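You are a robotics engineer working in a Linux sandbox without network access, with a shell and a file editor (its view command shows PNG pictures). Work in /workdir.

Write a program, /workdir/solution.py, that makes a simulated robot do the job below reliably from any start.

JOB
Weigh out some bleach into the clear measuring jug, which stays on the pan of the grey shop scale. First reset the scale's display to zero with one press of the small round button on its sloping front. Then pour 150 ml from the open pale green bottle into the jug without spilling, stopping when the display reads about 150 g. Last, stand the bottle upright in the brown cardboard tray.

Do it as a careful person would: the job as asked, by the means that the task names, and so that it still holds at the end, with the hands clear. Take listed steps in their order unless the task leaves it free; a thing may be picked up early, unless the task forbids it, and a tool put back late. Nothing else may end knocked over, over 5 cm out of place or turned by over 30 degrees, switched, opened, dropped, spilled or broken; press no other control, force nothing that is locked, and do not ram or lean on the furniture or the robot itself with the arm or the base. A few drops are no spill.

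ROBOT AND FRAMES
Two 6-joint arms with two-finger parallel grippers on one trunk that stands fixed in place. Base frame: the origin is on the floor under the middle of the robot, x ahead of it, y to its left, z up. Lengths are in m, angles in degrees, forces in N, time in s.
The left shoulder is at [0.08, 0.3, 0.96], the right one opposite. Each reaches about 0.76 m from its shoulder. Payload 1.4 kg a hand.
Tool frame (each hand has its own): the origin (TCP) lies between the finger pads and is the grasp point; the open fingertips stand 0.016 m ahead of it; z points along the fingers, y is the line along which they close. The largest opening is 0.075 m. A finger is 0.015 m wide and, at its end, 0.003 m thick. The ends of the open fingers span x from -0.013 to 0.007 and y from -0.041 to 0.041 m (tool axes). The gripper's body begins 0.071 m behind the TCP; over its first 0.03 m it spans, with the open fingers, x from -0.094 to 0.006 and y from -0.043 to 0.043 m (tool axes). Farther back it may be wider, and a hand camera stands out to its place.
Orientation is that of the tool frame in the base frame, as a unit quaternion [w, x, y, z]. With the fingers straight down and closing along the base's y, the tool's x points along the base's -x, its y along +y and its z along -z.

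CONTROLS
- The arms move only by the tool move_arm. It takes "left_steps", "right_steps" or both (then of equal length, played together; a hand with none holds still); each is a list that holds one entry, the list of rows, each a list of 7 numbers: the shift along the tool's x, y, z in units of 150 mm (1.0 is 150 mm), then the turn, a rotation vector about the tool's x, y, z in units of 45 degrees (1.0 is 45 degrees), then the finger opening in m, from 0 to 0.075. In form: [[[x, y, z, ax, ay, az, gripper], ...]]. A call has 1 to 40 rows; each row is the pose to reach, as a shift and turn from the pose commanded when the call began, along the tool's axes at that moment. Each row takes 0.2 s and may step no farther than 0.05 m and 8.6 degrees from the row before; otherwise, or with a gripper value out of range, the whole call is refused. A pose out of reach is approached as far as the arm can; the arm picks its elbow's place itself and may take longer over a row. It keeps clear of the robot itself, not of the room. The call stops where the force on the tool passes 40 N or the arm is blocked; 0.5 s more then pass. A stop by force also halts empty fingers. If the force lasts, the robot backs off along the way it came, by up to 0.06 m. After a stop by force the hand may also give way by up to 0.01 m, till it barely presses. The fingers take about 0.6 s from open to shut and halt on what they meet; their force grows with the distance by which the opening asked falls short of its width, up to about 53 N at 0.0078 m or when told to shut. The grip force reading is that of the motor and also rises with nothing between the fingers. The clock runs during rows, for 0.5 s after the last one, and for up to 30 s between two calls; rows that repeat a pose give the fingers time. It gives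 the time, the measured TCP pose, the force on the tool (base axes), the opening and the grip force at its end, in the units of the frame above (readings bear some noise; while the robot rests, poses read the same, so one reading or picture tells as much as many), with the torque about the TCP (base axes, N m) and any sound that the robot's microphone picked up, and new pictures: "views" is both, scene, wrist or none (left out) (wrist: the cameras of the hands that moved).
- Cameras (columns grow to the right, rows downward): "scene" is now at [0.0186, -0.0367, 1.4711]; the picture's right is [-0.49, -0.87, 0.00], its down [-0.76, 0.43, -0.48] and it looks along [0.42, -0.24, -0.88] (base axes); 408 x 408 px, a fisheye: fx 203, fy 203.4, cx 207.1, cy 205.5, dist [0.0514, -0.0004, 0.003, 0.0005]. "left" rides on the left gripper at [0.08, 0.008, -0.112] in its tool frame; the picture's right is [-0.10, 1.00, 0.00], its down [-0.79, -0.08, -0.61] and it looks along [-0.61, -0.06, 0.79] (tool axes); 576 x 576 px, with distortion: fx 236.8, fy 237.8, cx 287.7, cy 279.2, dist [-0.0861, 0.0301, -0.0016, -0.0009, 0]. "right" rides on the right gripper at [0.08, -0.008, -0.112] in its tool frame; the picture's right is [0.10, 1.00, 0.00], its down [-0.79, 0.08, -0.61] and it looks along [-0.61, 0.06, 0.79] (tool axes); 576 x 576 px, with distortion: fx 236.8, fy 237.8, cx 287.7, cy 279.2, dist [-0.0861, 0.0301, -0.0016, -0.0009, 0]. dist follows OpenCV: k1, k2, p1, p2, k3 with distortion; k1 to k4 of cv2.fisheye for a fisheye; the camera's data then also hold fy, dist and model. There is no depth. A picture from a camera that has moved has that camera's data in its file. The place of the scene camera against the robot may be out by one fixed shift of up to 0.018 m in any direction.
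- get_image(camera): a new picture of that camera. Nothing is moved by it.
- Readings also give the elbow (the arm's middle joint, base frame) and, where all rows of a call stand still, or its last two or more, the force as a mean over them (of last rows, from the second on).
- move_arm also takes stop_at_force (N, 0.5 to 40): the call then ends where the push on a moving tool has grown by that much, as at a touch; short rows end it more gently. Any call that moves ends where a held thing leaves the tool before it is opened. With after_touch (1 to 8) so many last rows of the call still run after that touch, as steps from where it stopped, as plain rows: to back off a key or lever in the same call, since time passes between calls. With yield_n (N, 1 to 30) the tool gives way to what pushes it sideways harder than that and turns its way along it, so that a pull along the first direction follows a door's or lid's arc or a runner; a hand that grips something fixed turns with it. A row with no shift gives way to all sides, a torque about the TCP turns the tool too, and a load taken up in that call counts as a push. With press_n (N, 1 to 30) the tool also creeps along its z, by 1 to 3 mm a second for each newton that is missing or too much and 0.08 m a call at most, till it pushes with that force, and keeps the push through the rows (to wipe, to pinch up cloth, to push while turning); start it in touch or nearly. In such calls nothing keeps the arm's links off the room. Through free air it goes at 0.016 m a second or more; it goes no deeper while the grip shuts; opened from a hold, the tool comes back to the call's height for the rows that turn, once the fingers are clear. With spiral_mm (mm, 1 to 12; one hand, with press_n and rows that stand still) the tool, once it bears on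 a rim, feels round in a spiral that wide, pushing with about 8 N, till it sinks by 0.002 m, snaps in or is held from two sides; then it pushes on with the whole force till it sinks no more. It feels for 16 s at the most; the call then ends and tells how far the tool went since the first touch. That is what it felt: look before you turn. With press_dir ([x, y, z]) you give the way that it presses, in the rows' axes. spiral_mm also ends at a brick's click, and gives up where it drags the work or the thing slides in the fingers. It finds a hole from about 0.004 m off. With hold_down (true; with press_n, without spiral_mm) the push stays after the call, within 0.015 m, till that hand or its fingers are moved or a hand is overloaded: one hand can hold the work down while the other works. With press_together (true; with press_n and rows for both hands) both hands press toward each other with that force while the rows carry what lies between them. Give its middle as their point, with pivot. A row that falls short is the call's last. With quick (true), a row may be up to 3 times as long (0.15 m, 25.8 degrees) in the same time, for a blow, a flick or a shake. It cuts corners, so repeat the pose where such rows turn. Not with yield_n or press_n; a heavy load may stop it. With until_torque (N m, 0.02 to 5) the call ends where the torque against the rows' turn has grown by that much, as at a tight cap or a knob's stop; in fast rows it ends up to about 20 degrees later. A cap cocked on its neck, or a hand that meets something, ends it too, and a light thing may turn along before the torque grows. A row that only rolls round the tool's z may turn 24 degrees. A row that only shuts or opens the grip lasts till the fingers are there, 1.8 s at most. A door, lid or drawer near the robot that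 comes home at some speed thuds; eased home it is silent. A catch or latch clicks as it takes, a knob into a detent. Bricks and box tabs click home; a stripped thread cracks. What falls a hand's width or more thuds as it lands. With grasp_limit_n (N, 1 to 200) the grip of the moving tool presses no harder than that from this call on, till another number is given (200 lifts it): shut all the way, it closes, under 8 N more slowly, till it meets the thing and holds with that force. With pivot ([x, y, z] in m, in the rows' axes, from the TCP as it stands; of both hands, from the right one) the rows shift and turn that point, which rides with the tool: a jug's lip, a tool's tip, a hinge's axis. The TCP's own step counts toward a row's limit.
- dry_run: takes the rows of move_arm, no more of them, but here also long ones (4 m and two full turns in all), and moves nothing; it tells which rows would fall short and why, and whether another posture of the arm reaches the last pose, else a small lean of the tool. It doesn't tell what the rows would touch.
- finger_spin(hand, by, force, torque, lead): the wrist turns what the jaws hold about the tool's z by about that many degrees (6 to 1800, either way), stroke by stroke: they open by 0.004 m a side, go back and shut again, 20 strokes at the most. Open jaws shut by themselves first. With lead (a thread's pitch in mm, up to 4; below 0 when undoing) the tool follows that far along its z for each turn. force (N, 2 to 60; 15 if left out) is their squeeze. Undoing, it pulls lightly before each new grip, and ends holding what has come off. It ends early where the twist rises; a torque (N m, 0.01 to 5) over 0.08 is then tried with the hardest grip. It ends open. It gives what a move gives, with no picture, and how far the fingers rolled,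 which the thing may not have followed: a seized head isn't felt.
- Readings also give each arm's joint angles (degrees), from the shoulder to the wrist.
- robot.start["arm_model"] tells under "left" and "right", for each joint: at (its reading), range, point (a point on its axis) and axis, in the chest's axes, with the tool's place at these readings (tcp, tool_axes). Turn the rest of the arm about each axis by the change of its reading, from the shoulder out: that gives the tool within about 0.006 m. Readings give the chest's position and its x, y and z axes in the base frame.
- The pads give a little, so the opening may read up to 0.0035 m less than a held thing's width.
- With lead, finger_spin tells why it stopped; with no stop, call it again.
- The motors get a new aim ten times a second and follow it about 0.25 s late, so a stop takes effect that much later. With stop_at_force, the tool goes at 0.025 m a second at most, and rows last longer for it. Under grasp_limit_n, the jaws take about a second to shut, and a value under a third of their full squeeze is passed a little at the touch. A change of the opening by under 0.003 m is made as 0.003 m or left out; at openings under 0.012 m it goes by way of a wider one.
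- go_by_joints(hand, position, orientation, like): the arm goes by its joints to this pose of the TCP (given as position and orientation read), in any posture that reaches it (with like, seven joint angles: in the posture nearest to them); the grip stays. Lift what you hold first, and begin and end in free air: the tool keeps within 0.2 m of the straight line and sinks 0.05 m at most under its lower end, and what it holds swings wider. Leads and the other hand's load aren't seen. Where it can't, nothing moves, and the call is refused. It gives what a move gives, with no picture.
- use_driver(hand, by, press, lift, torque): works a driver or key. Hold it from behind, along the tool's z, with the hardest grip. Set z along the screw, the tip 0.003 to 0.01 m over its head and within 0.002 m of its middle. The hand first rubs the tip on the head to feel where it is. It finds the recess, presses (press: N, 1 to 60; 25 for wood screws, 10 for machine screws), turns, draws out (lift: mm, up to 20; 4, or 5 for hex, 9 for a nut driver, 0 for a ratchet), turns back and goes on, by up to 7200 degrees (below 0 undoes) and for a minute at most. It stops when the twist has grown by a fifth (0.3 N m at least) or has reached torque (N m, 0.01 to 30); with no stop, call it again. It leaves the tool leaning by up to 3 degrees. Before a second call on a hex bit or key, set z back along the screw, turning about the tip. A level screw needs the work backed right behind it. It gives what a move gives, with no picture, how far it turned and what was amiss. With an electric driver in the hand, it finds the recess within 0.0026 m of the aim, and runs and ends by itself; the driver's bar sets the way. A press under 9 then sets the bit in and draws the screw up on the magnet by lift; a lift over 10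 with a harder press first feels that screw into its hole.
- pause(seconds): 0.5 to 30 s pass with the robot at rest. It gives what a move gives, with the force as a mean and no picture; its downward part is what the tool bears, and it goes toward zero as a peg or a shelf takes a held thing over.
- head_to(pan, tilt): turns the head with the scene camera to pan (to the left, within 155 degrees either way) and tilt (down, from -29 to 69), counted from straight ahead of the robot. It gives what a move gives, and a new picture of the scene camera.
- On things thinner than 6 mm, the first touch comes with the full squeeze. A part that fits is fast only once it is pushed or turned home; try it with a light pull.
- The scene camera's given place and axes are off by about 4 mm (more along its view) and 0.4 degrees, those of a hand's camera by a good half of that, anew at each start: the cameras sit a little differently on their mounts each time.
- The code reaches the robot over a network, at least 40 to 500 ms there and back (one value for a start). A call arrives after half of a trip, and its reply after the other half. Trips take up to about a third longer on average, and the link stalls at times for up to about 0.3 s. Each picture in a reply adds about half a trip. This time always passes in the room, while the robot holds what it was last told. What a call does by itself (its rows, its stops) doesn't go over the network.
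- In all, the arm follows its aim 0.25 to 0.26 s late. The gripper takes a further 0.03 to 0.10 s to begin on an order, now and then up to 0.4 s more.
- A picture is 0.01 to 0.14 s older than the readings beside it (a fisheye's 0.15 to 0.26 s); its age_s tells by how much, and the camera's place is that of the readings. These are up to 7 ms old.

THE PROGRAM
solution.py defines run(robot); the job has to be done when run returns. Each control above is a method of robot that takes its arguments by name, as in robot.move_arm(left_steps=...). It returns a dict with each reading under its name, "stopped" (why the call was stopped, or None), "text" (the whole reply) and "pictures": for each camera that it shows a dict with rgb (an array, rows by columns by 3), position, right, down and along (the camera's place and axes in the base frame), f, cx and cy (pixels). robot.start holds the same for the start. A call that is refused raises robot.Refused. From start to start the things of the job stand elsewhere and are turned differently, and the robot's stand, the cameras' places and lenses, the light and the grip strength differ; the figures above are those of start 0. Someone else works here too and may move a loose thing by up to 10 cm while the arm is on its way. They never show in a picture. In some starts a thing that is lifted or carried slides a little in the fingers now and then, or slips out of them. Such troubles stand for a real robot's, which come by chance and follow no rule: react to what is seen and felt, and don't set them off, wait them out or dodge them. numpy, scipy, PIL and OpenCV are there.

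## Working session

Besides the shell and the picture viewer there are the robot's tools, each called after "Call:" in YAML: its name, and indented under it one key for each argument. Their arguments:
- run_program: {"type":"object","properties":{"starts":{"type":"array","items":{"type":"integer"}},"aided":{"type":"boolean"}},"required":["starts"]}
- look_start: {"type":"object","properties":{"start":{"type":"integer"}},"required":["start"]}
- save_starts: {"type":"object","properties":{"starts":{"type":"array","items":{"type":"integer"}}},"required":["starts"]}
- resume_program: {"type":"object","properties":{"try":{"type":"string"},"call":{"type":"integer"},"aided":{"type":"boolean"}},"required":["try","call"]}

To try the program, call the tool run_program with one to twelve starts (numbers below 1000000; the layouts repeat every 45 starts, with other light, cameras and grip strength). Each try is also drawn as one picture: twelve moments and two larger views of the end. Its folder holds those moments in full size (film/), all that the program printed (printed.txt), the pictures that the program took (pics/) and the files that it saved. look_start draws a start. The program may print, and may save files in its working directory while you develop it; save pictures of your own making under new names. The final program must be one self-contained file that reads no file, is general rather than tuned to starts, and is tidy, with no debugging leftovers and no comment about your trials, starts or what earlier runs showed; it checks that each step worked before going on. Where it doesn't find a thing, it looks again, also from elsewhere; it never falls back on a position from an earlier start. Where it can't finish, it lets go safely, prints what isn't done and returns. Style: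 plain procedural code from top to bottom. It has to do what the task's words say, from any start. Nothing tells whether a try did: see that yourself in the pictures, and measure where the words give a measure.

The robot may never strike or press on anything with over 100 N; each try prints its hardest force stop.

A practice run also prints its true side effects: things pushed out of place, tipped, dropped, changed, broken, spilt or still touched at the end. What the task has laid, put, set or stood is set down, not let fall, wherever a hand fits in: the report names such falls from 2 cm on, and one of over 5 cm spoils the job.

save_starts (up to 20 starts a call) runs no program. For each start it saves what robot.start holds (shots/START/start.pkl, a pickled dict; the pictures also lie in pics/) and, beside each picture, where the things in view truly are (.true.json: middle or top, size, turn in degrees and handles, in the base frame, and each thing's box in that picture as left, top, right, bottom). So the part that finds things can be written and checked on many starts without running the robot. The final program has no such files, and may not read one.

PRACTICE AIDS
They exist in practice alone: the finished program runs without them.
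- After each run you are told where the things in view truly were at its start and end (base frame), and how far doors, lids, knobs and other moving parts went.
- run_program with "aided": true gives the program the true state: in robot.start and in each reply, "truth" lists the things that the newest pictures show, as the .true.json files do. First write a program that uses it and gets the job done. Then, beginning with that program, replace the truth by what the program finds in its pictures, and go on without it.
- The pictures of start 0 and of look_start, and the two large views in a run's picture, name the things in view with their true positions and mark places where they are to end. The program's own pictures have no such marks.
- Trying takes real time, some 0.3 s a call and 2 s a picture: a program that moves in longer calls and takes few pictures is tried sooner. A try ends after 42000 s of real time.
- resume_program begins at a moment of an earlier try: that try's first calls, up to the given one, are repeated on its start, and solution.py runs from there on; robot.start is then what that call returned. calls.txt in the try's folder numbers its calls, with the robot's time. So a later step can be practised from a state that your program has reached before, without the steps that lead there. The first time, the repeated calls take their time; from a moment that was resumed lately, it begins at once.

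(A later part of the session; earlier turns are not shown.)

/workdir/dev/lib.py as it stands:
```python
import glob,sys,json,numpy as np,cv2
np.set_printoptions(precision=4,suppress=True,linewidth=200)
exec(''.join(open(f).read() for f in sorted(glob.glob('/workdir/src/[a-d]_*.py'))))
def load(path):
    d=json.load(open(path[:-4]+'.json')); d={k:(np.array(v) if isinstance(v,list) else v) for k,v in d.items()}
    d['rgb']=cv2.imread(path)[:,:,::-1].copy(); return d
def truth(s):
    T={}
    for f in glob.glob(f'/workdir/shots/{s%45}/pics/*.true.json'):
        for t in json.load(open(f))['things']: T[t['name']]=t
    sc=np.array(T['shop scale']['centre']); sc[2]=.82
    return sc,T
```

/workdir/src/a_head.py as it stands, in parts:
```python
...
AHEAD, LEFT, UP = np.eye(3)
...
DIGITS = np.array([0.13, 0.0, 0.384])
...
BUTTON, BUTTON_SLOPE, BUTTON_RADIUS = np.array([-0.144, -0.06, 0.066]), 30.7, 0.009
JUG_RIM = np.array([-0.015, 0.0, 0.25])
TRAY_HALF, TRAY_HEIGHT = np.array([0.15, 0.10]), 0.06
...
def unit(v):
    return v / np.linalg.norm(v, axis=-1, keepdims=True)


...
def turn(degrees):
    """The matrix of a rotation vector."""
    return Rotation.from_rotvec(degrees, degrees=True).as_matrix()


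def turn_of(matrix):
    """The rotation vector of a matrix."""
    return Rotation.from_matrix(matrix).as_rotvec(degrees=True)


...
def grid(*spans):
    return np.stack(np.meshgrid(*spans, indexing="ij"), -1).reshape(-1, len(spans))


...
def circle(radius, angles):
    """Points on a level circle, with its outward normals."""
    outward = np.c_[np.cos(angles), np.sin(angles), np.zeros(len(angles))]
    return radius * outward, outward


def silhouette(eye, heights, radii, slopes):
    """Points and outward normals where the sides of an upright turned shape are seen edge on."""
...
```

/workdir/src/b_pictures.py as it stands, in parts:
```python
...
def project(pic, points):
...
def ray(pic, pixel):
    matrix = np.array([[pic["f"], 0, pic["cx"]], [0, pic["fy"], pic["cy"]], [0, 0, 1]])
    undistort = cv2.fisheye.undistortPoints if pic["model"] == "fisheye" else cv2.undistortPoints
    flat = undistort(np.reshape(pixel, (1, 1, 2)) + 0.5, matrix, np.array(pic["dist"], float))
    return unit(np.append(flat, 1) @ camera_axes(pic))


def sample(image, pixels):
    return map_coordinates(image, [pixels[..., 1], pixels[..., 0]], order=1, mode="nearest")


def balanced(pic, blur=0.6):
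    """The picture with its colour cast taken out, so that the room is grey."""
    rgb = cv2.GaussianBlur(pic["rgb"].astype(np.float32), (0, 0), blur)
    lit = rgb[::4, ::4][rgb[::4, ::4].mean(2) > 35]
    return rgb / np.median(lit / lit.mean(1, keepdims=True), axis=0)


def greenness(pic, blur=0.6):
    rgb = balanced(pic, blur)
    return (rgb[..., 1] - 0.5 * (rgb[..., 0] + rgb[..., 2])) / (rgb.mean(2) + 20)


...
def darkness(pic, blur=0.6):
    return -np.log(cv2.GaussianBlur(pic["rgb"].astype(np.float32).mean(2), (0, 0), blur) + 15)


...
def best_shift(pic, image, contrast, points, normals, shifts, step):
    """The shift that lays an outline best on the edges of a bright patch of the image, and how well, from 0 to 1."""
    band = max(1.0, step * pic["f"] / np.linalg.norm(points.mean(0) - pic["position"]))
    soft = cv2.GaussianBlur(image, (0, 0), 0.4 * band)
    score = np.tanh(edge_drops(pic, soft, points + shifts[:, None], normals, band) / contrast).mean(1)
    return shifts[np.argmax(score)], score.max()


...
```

View /workdir/tmp/a.png

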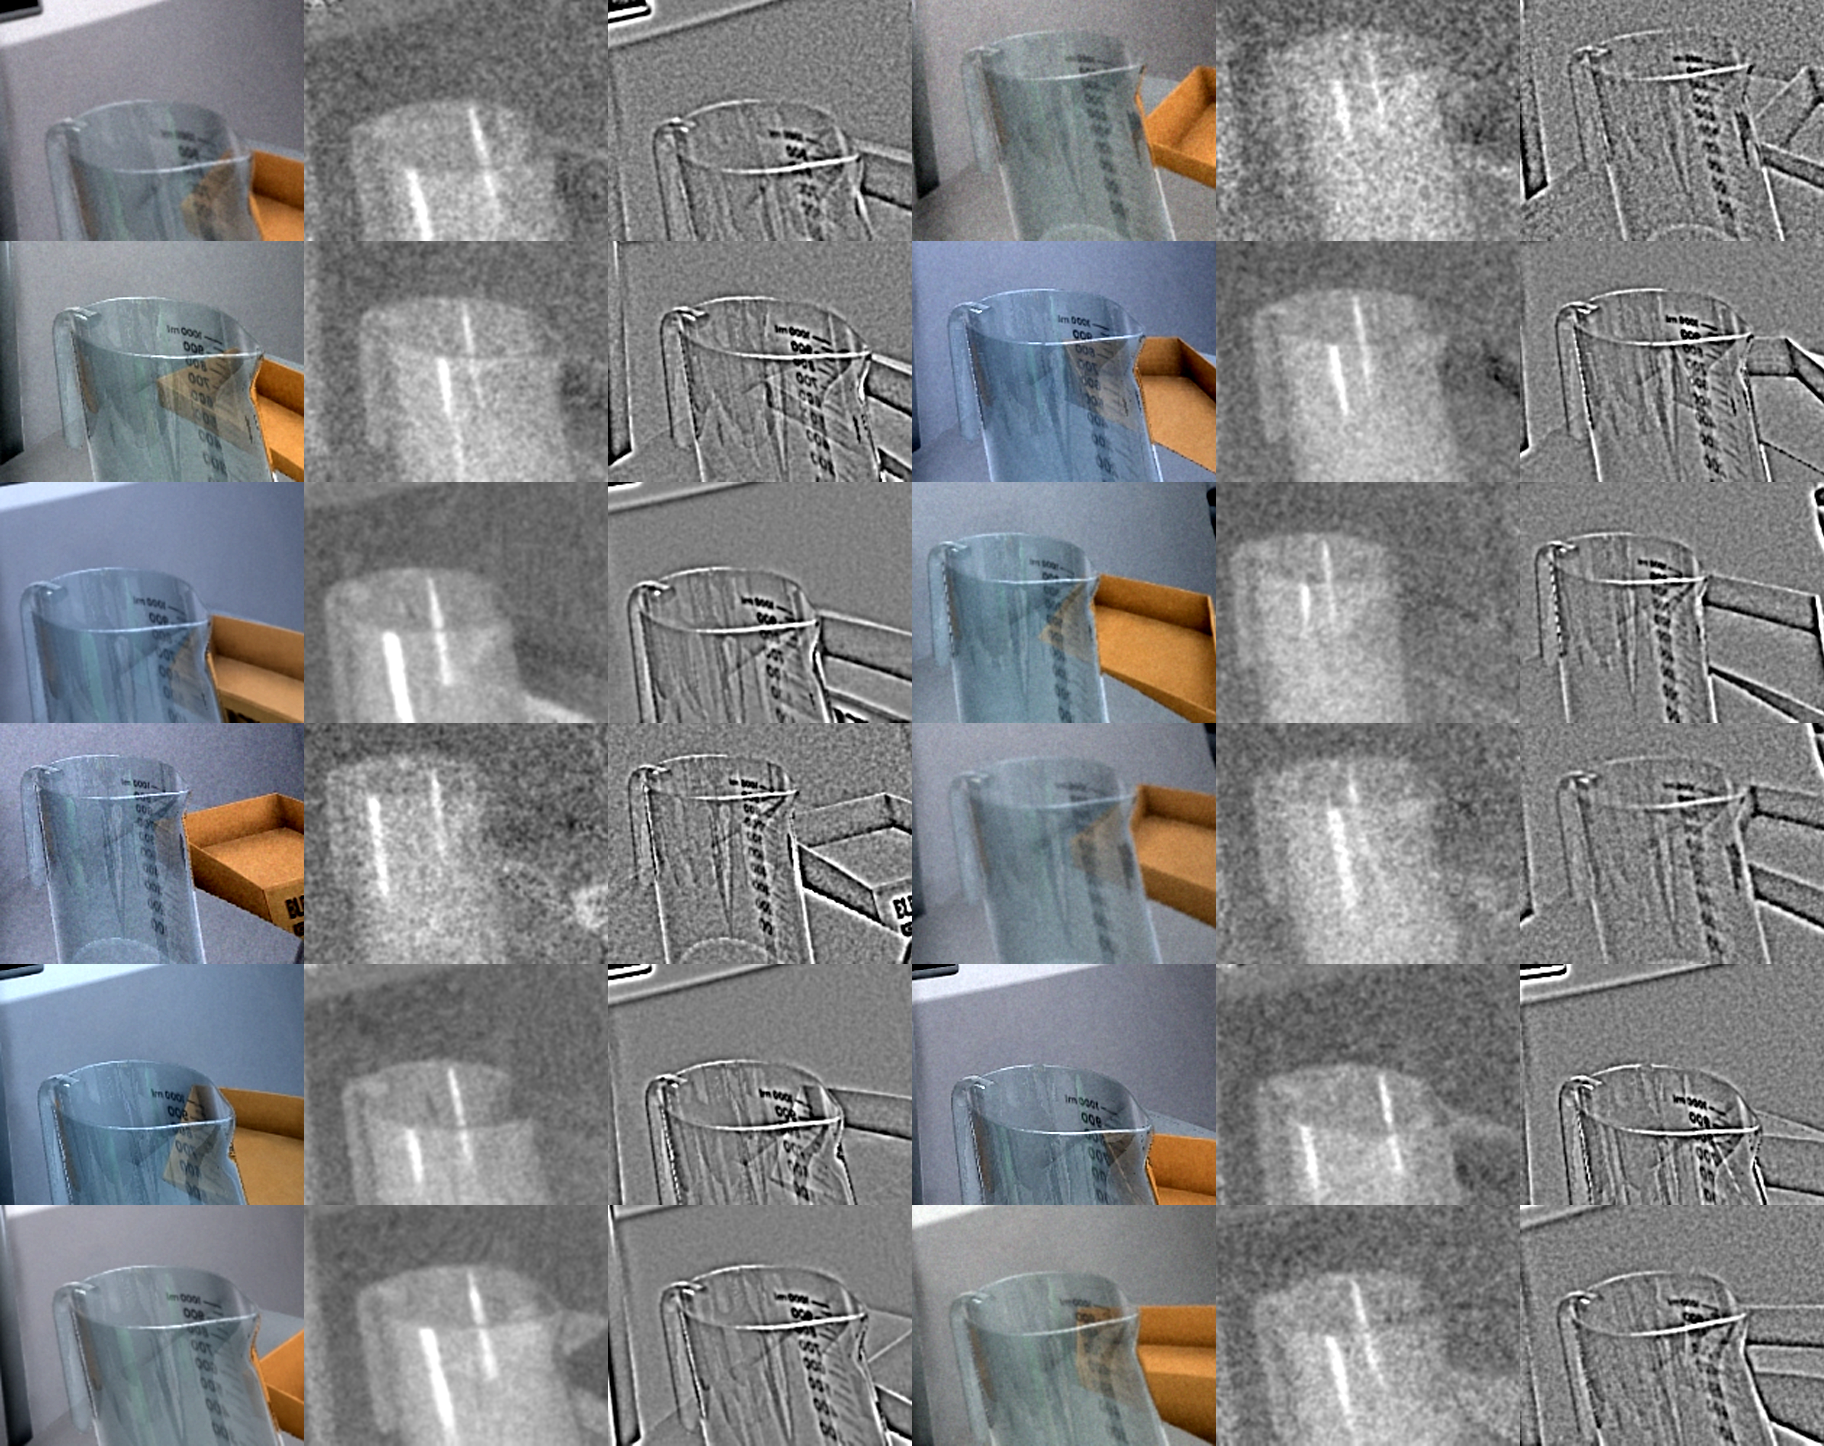

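```bash
cd /workdir && cat >> src/c_things.py <<'EOF'

def jug_edges(eye):
    """The jug's sides and rim, the far half of that first, measured from the rim's middle."""
    heights = np.linspace(-0.075, -0.01, 14)
    sides, normals = silhouette(eye, heights, JUG_RADIUS + JUG_TAPER * heights, np.full(14, JUG_TAPER))
    rim = circle(JUG_RADIUS, np.arctan2(eye[1], eye[0]) + np.radians(np.arange(90, 450, 5)))[0]
    return np.vstack([sides, rim]), np.vstack([normals, np.tile(UP, (len(rim), 1))])


def find_jug(pic, rim):
    """The middle of the clear jug's rim and its axes, by its faint tint and then by its glinting edges, or None."""
    eye, axes = np.asarray(pic["position"]), np.eye(3)
    points, normals = jug_edges(eye - rim)
    span = np.arange(-0.14, 0.141, 0.007)
    tint = np.clip(greenness(pic, 2.0), -0.01, 0.025)
    rim = rim + best_shift(pic, tint, 0.02, rim + points[:64], normals[:64], grid(span, span, span[14:27]), 0.008)[0]
    note("coarse", rim)  #dev
    dark = darkness(pic, 0.8)
    glint = np.pad(np.tanh((cv2.GaussianBlur(dark, (0, 0), 2.5) - dark) / 0.025)[1:-1, 1:-1], 1)
    for count, reach, blur in ((4, 1.0, 1.2), (2, 0.25, 0.7), (2, 0.1, 0.4)):
        sight = unit(rim - eye)
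        side = unit(np.cross(UP, sight))
        steps, fine = reach * np.linspace(-1, 1, 2 * count + 1), reach * np.linspace(-1, 1, 4 * count + 1)
        places = rim + grid(0.04 * steps, 0.018 * fine, 0.018 * fine) @ np.array([sight, side, np.cross(sight, side)])
        points, soft, best = jug_edges((eye - rim) @ axes)[0], cv2.GaussianBlur(glint, (0, 0), blur), -1
        for turned in turn(grid(10 * steps, 6 * steps[::2]) @ np.array([side, sight])) @ axes:
            score = sample(soft, project(pic, places[:, None] + points @ turned.T)).mean(1)
            if score.max() > best:
                best, rim, axes = score.max(), places[np.argmax(score)], turned
    note("jug", rim, axes[:, 2], round(best, 2))  #dev
    return (rim, axes) if best > 0.15 else None

EOF
sed -i 's/^JUG_RIM = np.array(\[-0.015, 0.0, 0.25\])/JUG_RIM, JUG_RADIUS, JUG_TAPER = np.array([-0.015, 0.0, 0.25]), 0.058, 0.06/' src/a_head.py
sed -i 's/^exec(/note=print\nexec(/' dev/lib.py
cat > tmp/t13.py <<'EOF'
exec(open('dev/lib.py').read())
import time
fs=[(s,f) for s in (0,1,3,5,8,10,14,17,18,21,32,34) for f in sorted(glob.glob(f'runs/012_start{s}/pics/*_left.png'))[1:]]
fs+=[(s,sorted(glob.glob(f'runs/011_start{s}/pics/*_left.png'))[1]) for s in (2,20,33)]
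tiles=[]
note=lambda *a:None
log=[]
note=lambda *a:log.append(a)
for s,f in fs:
    pic=load(f); sc,T=truth(s); t=time.time(); log.clear()
    r=find_jug(pic,sc+JUG_RIM)
    rim,up,best=log[1][1:]
    axes=turn(np.degrees(np.cross(UP,up)))
    rgb=balanced(pic,1.0); glow=np.clip(rgb[...,1]-np.maximum(rgb[...,0],rgb[...,2])-25,0,None); glow[:150]=0
    ys,xs=np.nonzero(glow); dg=np.average(np.c_[xs,ys],axis=0,weights=glow[ys,xs])
    pd=project(pic,rim+axes@(DIGITS-JUG_RIM))
    print(s,'coarse',((log[0][1]-rim)*1000).round(),'err',((rim-sc-JUG_RIM)*1000).round(),np.degrees(up[:2]).round(1),best,'digits',(pd-dg).round(1),round(time.time()-t,1))
    im=cv2.resize(pic['rgb'][:,:,::-1],None,fx=2,fy=2,interpolation=cv2.INTER_CUBIC); im=np.clip((im.astype(float)-im[:300,200:500].mean())*2.5+128,0,255).astype(np.uint8)
    for p in project(pic,rim+jug_edges((pic['position']-rim)@axes)[0]@axes.T)[::2]: cv2.circle(im,tuple(((p+.5)*2-.5).round().astype(int)),1,(0,0,255),-1)
    tiles.append(im[::-1,::-1][840:1152,620:980])
while len(tiles)%5: tiles.append(tiles[0]*0)
cv2.imwrite('tmp/a.png',np.vstack([np.hstack(tiles[i:i+5]) for i in range(0,len(tiles),5)]))
EOF
python3 tmp/t13.py
```

```text
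0 coarse [-1.  8. -4.] err [  1. -29. -31.] [ 6.2 -4.7] 0.38 digits [-26.   -2.9] 1.3
1 coarse [ -7. -19.  -2.] err [-21.  47.  23.] [  0.4 -12. ] 0.36 digits [2.9 3. ] 1.2
1 coarse [-22.  33.  21.] err [ 148. -152.  -63.] [0.8 1.2] 0.35 digits [-24.3 -35. ] 1.3
3 coarse [ -0. -18.   4.] err [ 21. -24. -46.] [ 0.8 -6.8] 0.39 digits [-19.7  -9.1] 1.1
3 coarse [-16.  38.  11.] err [ 30. -52. -46.] [  5.4 -11.7] 0.39 digits [-32.  -12.1] 1.3
5 coarse [ -0. -31.  15.] err [ 42. -39.  -8.] [  1.8 -11.6] 0.48 digits [-22.  -23.4] 1.1
5 coarse [ 30. -18.   8.] err [ 40. -31.  -1.] [ 1.8 -4. ] 0.38 digits [-17.  -19.2] 1.2
8 coarse [-8. 18. 22.] err [ 64. -60. -64.] [-4.4 10.2] 0.36 digits [ -5.4 -15.8] 1.1
8 coarse [-6. 24.  7.] err [ 20. -45. -42.] [ 1.8 -6.4] 0.39 digits [-27.2  -6.5] 1.0
10 coarse [-27.   9.  25.] err [ 20. -37. -25.] [ 3.4 -9.1] 0.4 digits [-21.8 -19.4] 0.9
14 coarse [ 7.  1. 16.] err [  7. -50.  -2.] [ 4.5 -3.9] 0.42 digits [-27.  -17.1] 0.9
14 coarse [ 7. -1.  0.] err [-14.  -6.  21.] [-0.5  3.7] 0.45 digits [-9.7  3.8] 1.0
17 coarse [ 26. -34.   9.] err [ 100. -106.  -30.] [-1.1 -3.2] 0.36 digits [-21.5 -26.4] 0.9
18 coarse [-10.  24.   4.] err [-11.  11.  17.] [-6.9 -0.1] 0.41 digits [-10.5  12. ] 1.0
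18 coarse [17. -7. -1.] err [-3.  0. 15.] [-4.3 -1.1] 0.5 digits [-10.4   2.3] 0.9
21 coarse [-12.  24.  24.] err [  5. -45.  -3.] [ 3.5 -4.8] 0.45 digits [-27.2 -18.3] 1.2
21 coarse [ 23. -23.  -6.] err [-16.  -5.  20.] [-1.   3.7] 0.49 digits [-7.7  2.7] 1.1
32 coarse [-18.  42.  10.] err [ 25. -70. -45.] [ 0.1 -7.3] 0.41 digits [-35.5  -8.5] 1.1
34 coarse [-36.  19.  23.] err [ 29. -47. -30.] [10.5 -6.5] 0.37 digits [-19.3 -22.4] 1.1
34 coarse [-0. 18.  1.] err [ 21. -53. -22.] [ 6.9 -4.3] 0.4 digits [-27.5  -7.8] 1.2
2 coarse [ 11. -45. -17.] err [ 94. -81.  10.] [ 7.7 -6.5] 0.4 digits [ -7.4 -28.8] 1.1
20 coarse [ 18. -34. -11.] err [ 115. -106.  -10.] [10.  -6.1] 0.47 digits [-13.1 -32.9] 1.1
33 coarse [-23.  43.  13.] err [  9. -64. -55.] [ 4.4 -3.5] 0.44 digits [-25.5  -2.4] 1.1
```

View /workdir/tmp/a.png

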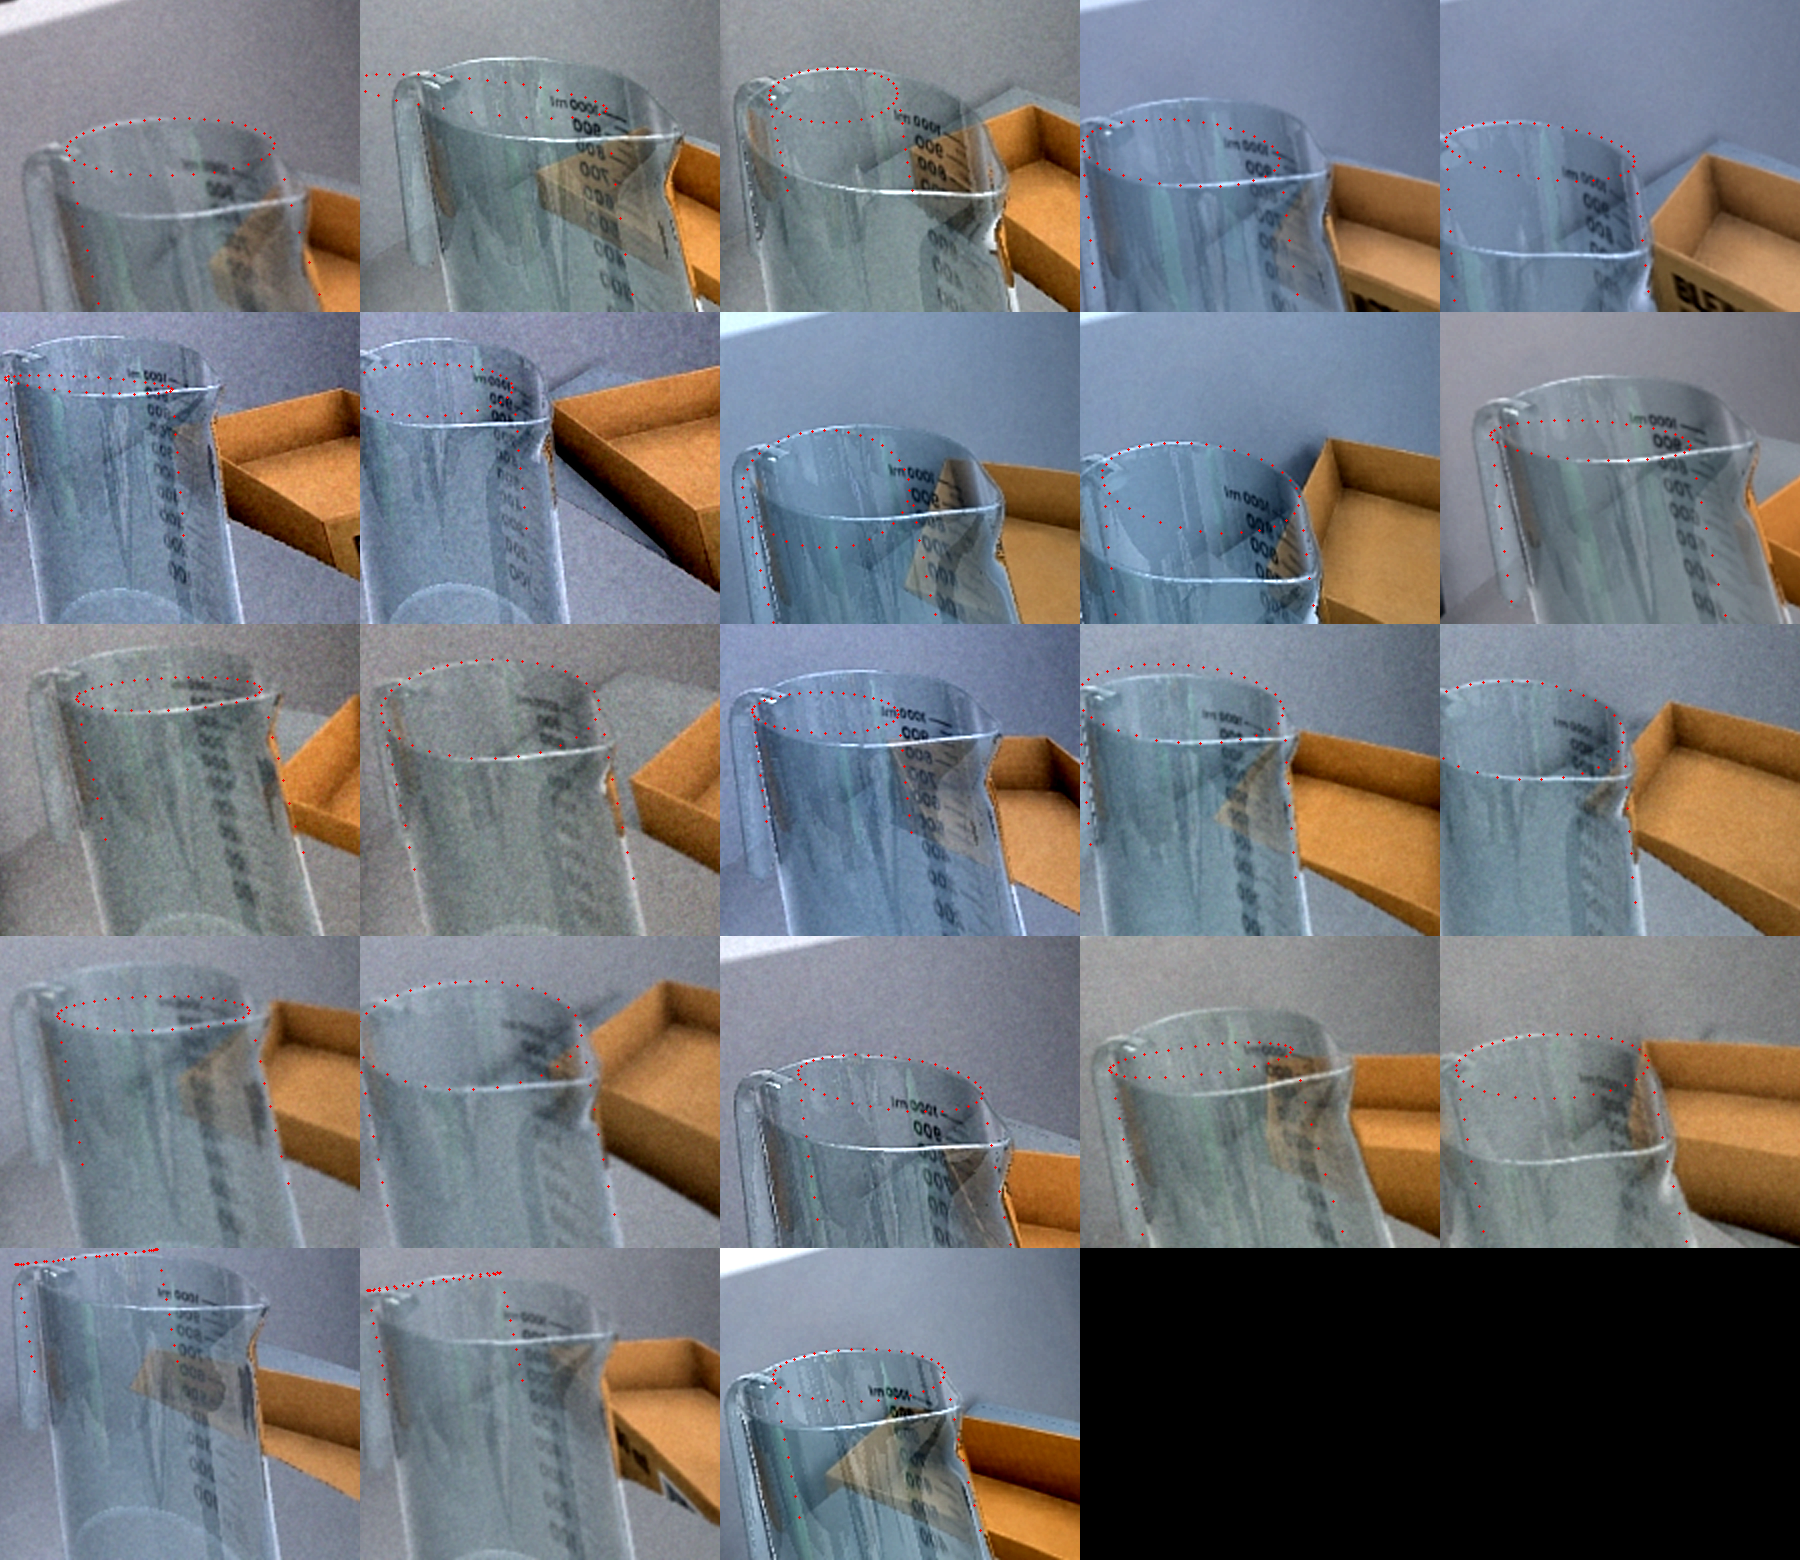

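```bash
cd /workdir && python3 - <<'EOF'
s=open('src/c_things.py').read()
s=s[:s.index('def jug_edges')]
s+='''def jug_edges(eye):
    """Points on the jug's rim and on its sides, measured from the rim's middle."""
    angles, heights = np.arange(0, 360, 5), np.linspace(-0.09, -0.02, 16)
    radii = JUG_RADIUS + np.interp(np.abs(angles - 180), *JUG_SPOUT)
    sides = silhouette(eye, heights, JUG_RADIUS + JUG_TAPER * heights, np.full(len(heights), JUG_TAPER))[0]
    return circle(radii[:, None], np.radians(angles))[0], sides


def find_jug(pic, rim):
    """The middle of the clear jug's rim and its axes, from the thin bright lines of its edges, or None."""
    eye, axes, margin = np.asarray(pic["position"]), np.eye(3), 300
    dark = darkness(pic, 1.0)
    glints = [np.pad(np.tanh((np.minimum(np.roll(dark, 2, k), np.roll(dark, -2, k)) - dark) / 0.02).clip(-0.5), margin)
              for k in (0, 1)]
    for count, reach, window in ((8, 1.0, 110), (4, 0.4, 20), (3, 0.1, 6)):
        place, guess, sight, best = rim, axes, unit(rim - eye), -1
        steps = np.linspace(-reach, reach, 2 * count + 1)
        for farther, nod, roll in grid(0.35 * steps, 12 * steps[::2], [-4 * reach, 0, 4 * reach]):
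            middle = eye + np.exp(farther) * (place - eye)
            turned = turn(nod * unit(np.cross(UP, sight)) + roll * sight) @ guess
            parts = [project(pic, middle + part @ turned.T) for part in jug_edges((eye - middle) @ turned)]
            score = sum(glint[y:y + 2 * window + 1, x:x + 2 * window + 1] for glint, part in zip(glints, parts)
                        for x, y in part.clip(-100, len(dark) + 100).round().astype(int) + margin - window) / sum(map(len, parts))
            if score.max() > best:
                shift = np.array(np.unravel_index(np.argmax(score), score.shape))[::-1] - window
                found = ray(pic, project(pic, middle) + shift)
                best, rim = score.max(), eye + np.linalg.norm(middle - eye) * found
                axes = turn(np.degrees(np.cross(sight, found))) @ turned
        note("jug", rim, axes, round(best, 2))  #dev
    return (rim, axes) if best > 0.15 else None

'''
open('src/c_things.py','w').write(s)
s=open('src/a_head.py').read()
s=s.replace("0.058, 0.06\n","0.058, 0.06\nJUG_SPOUT = [0, 10, 20, 30, 40], [0.02, 0.016, 0.009, 0.003, 0]\n")
open('src/a_head.py','w').write(s)
s=open('tmp/t13.py').read()
s=s.replace("rim,up,best=log[1][1:]","rim,axes,best=log[-1][1:]; up=axes[:,2]").replace("    axes=turn(np.degrees(np.cross(UP,up)))\n","").replace("rim+jug_edges((pic['position']-rim)@axes)[0]@axes.T","rim+np.vstack(jug_edges((pic['position']-rim)@axes))@axes.T").replace("best,'digits'","[float(l[3]) for l in log],'digits'").replace("[840:1152,620:980]","[840:1152,590:950]")
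open('tmp/t13.py','w').write(s)
EOF
python3 tmp/t13.py
```

```text
0 coarse [-35.  64.  36.] err [  51. -128. -111.] [ 17.9 -13.5] [0.09000000357627869, 0.07000000029802322, 0.07999999821186066] digits [-53.7 -56. ] 0.7
1 coarse [-13.  46.  22.] err [  42. -160.  -71.] [ 11.5 -15.4] [0.10999999940395355, 0.38999998569488525, 0.4399999976158142] digits [-60.4 -60. ] 0.8
1 coarse [-9.  7.  5.] err [ 17. -21.  -5.] [-2.4  5.2] [0.14000000059604645, 0.09000000357627869, 0.10999999940395355] digits [-0.2 -9.8] 0.8
3 coarse [-5. 37. 17.] err [ -7. -83. -75.] [ 17.7 -15.1] [0.12999999523162842, 0.1899999976158142, 0.33000001311302185] digits [-58.6 -50. ] 0.8
3 coarse [-35.  41.  38.] err [  36.  -65. -105.] [ 21.6 -15.3] [0.07999999821186066, 0.05999999865889549, 0.11999999731779099] digits [-38.5 -67.9] 0.7
5 coarse [-58.  69.  21.] err [  64. -212.  -58.] [  7.6 -12.7] [0.14000000059604645, 0.10000000149011612, 0.17000000178813934] digits [-76.9 -49. ] 0.7
5 coarse [-40.  45.  30.] err [ 101. -123.  -64.] [12.1 -9.8] [0.12999999523162842, 0.25, 0.30000001192092896] digits [-43.3 -56.3] 0.7
8 coarse [-43.  42.  33.] err [  79. -163. -126.] [ 18.9 -15. ] [0.10999999940395355, 0.2800000011920929, 0.3799999952316284] digits [-51. -67.] 0.7
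8 coarse [-40.  27.  27.] err [ 32. -19. -49.] [1.5 5.1] [0.09000000357627869, 0.07999999821186066, 0.10999999940395355] digits [  3.6 -14.4] 0.7
10 coarse [-19.  59.  25.] err [  35. -157.  -73.] [ 15.8 -13.5] [0.12999999523162842, 0.33000001311302185, 0.33000001311302185] digits [-63.4 -56.7] 0.7
14 coarse [-79.  16.  -3.] err [169.   9.  99.] [1.7 3.3] [0.07000000029802322, 0.46000000834465027, 0.6399999856948853] digits [59.5 22.5] 0.7
14 coarse [-25.  45.  43.] err [  83.  -97. -192.] [18.6 -9.2] [0.09000000357627869, 0.07999999821186066, 0.09000000357627869] digits [ -35.2 -124.3] 0.6
17 coarse [-25.  30.  23.] err [ 104.   19. -122.] [ 18.1 -22.9] [0.10000000149011612, 0.12999999523162842, 0.14000000059604645] digits [  27.7 -110.6] 0.7
18 coarse [-20.  27.  14.] err [  94. -149.  -65.] [  8.8 -10.5] [0.14000000059604645, 0.14000000059604645, 0.18000000715255737] digits [-43.7 -49.2] 0.7
18 coarse [ 0. -0.  1.] err [11. -7. -9.] [ 9.7 -8.3] [0.11999999731779099, 0.10999999940395355, 0.09000000357627869] digits [-12. -32.] 0.7
21 coarse [-33.  55.  26.] err [  72. -173.  -53.] [ 11.1 -10.3] [0.07999999821186066, 0.09000000357627869, 0.17000000178813934] digits [-56.  -51.2] 0.7
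21 coarse [-35.  24.  31.] err [ 170.   46. -163.] [ 19.4 -19.2] [0.07000000029802322, 0.07000000029802322, 0.05999999865889549] digits [  49.4 -119.8] 0.7
32 coarse [-62.  41.  27.] err [  89. -123. -106.] [ 6.2 -9.6] [0.15000000596046448, 0.10999999940395355, 0.10999999940395355] digits [-35.9 -43.5] 0.6
34 coarse [ 4. 28. -0.] err [  19. -111.  -14.] [11.8 -9.9] [0.05999999865889549, 0.18000000715255737, 0.20999999344348907] digits [-53.5 -13.5] 0.7
34 coarse [-18.  33.  28.] err [  25.   -3. -106.] [ 17.6 -16.2] [0.03999999910593033, 0.029999999329447746, 0.03999999910593033] digits [-14.  -78.7] 0.7
2 coarse [-41.  75.  17.] err [  87. -184.  -51.] [  5.7 -13.5] [0.17000000178813934, 0.23999999463558197, 0.5299999713897705] digits [-52.9 -50.6] 0.7
20 coarse [-37.  61.  27.] err [  90. -184.  -71.] [ 10.5 -13.9] [0.11999999731779099, 0.4300000071525574, 0.46000000834465027] digits [-55.  -57.6] 0.7
33 coarse [-3. 12.  5.] err [  64. -120. -114.] [15.2 -9.3] [0.14000000059604645, 0.15000000596046448, 0.1599999964237213] digits [-32.1 -41.5] 0.7
```

View /workdir/tmp/a.png

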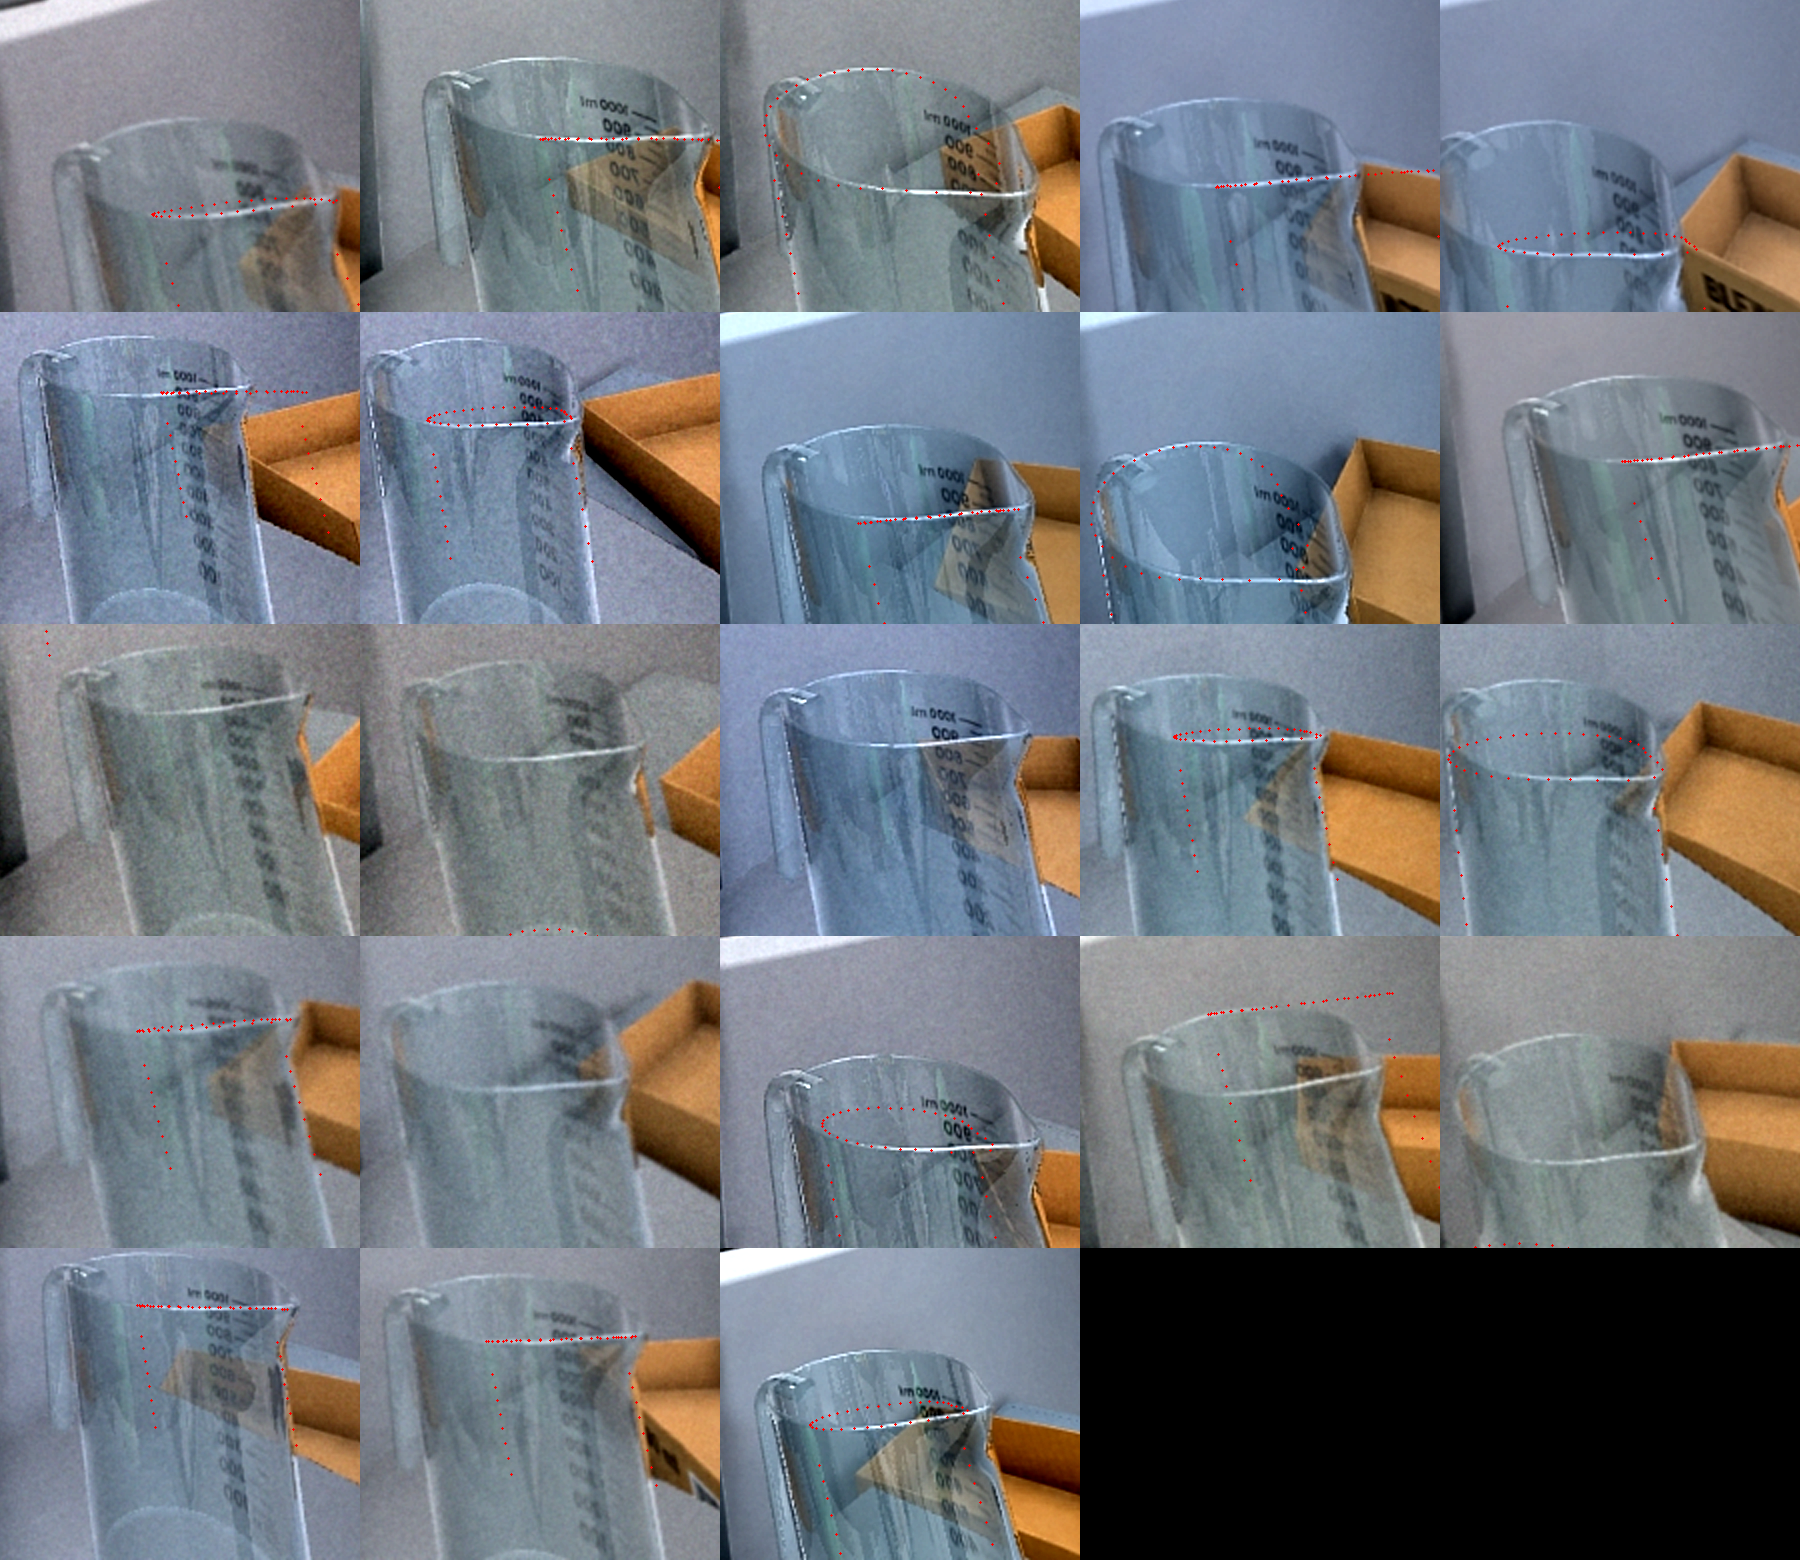

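```bash
cd /workdir && cat > tmp/t14.py <<'EOF'
exec(open('dev/lib.py').read())
tiles=[]
fs=[(s,sorted(glob.glob(f'runs/012_start{s}/pics/*_left.png'))[2]) for s in (1,3,5,8,18,21)]
for s,f in fs:
    pic=load(f); sc,T=truth(s)
    rgb=balanced(pic,1.0); glow=np.clip(rgb[...,1]-np.maximum(rgb[...,0],rgb[...,2])-25,0,None); glow[:150]=0
    ys,xs=np.nonzero(glow); dg=np.average(np.c_[xs,ys],axis=0,weights=glow[ys,xs])
    R=turn(np.degrees(np.cross(ray(pic,dg),unit(sc+DIGITS-pic['position']))))
    print(s,turn_of(R), [ (k,v) for k,v in T.items() if 'jug' in k])
    for k in ('right','down','along'): pic[k]=R@pic[k]
    span=np.arange(-.14,.14,.0005)
    P=sc+JUG_RIM+grid(-span,-span,[0.]).reshape(len(span),-1,3)
    px=project(pic,P)
    im=cv2.remap(pic['rgb'][:,:,::-1].copy(),px[...,0].astype('f4'),px[...,1].astype('f4'),cv2.INTER_CUBIC)
    im=np.clip((im.astype(float)-im.mean())*3+128,0,255).astype(np.uint8)
    cv2.circle(im,(280,280),116,(0,0,255),1)
    tiles.append(im)
cv2.imwrite('tmp/a.png',np.vstack([np.hstack(tiles[i:i+3]) for i in range(0,len(tiles),3)]))
EOF
python3 tmp/t14.py
```

```text
1 [1.1435 2.0109 0.3673] [('measuring jug', {'name': 'measuring jug', 'centre': [0.625, -0.05, 0.997], 'size': [0.173, 0.12, 0.145], 'yaw': 0.0, 'tilt': 0, 'foot_top_z': [0.925, 1.07], 'handles': [[0.705, -0.05, 1.005]], 'box': [-57, 493, 83, 624]})]
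3 [-1.8249 -3.7589 -1.2198] [('measuring jug', {'name': 'measuring jug', 'centre': [0.625, -0.05, 0.997], 'size': [0.173, 0.12, 0.145], 'yaw': 0.0, 'tilt': 0, 'foot_top_z': [0.925, 1.07], 'handles': [[0.705, -0.05, 1.005]], 'box': [-57, 449, 55, 624]})]
5 [ 1.8524  3.4503 -1.8258] [('measuring jug', {'name': 'measuring jug', 'centre': [0.675, 0.0, 0.997], 'size': [0.173, 0.12, 0.145], 'yaw': 0.0, 'tilt': 0, 'foot_top_z': [0.925, 1.07], 'handles': [[0.755, 0.0, 1.005]], 'box': [-57, 463, 106, 624]})]
8 [-1.7205 -3.2755 -1.1207] [('measuring jug', {'name': 'measuring jug', 'centre': [0.675, 0.0, 0.997], 'size': [0.173, 0.12, 0.145], 'yaw': 0.0, 'tilt': 0, 'foot_top_z': [0.925, 1.07], 'handles': [[0.755, 0.0, 1.005]], 'box': [-57, 457, 121, 624]})]
18 [ 1.4094  2.6549 -1.3732] [('measuring jug', {'name': 'measuring jug', 'centre': [0.625, 0.0, 0.997], 'size': [0.173, 0.12, 0.145], 'yaw': 0.0, 'tilt': 0, 'foot_top_z': [0.925, 1.07], 'handles': [[0.705, 0.0, 1.005]], 'box': [-57, 463, 120, 624]})]
21 [ 1.2788  2.3616 -1.0469] [('measuring jug', {'name': 'measuring jug', 'centre': [0.625, -0.1, 0.997], 'size': [0.173, 0.12, 0.145], 'yaw': 0.0, 'tilt': 0, 'foot_top_z': [0.925, 1.07], 'handles': [[0.705, -0.1, 1.005]], 'box': [-57, 475, 17, 622]})]
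```

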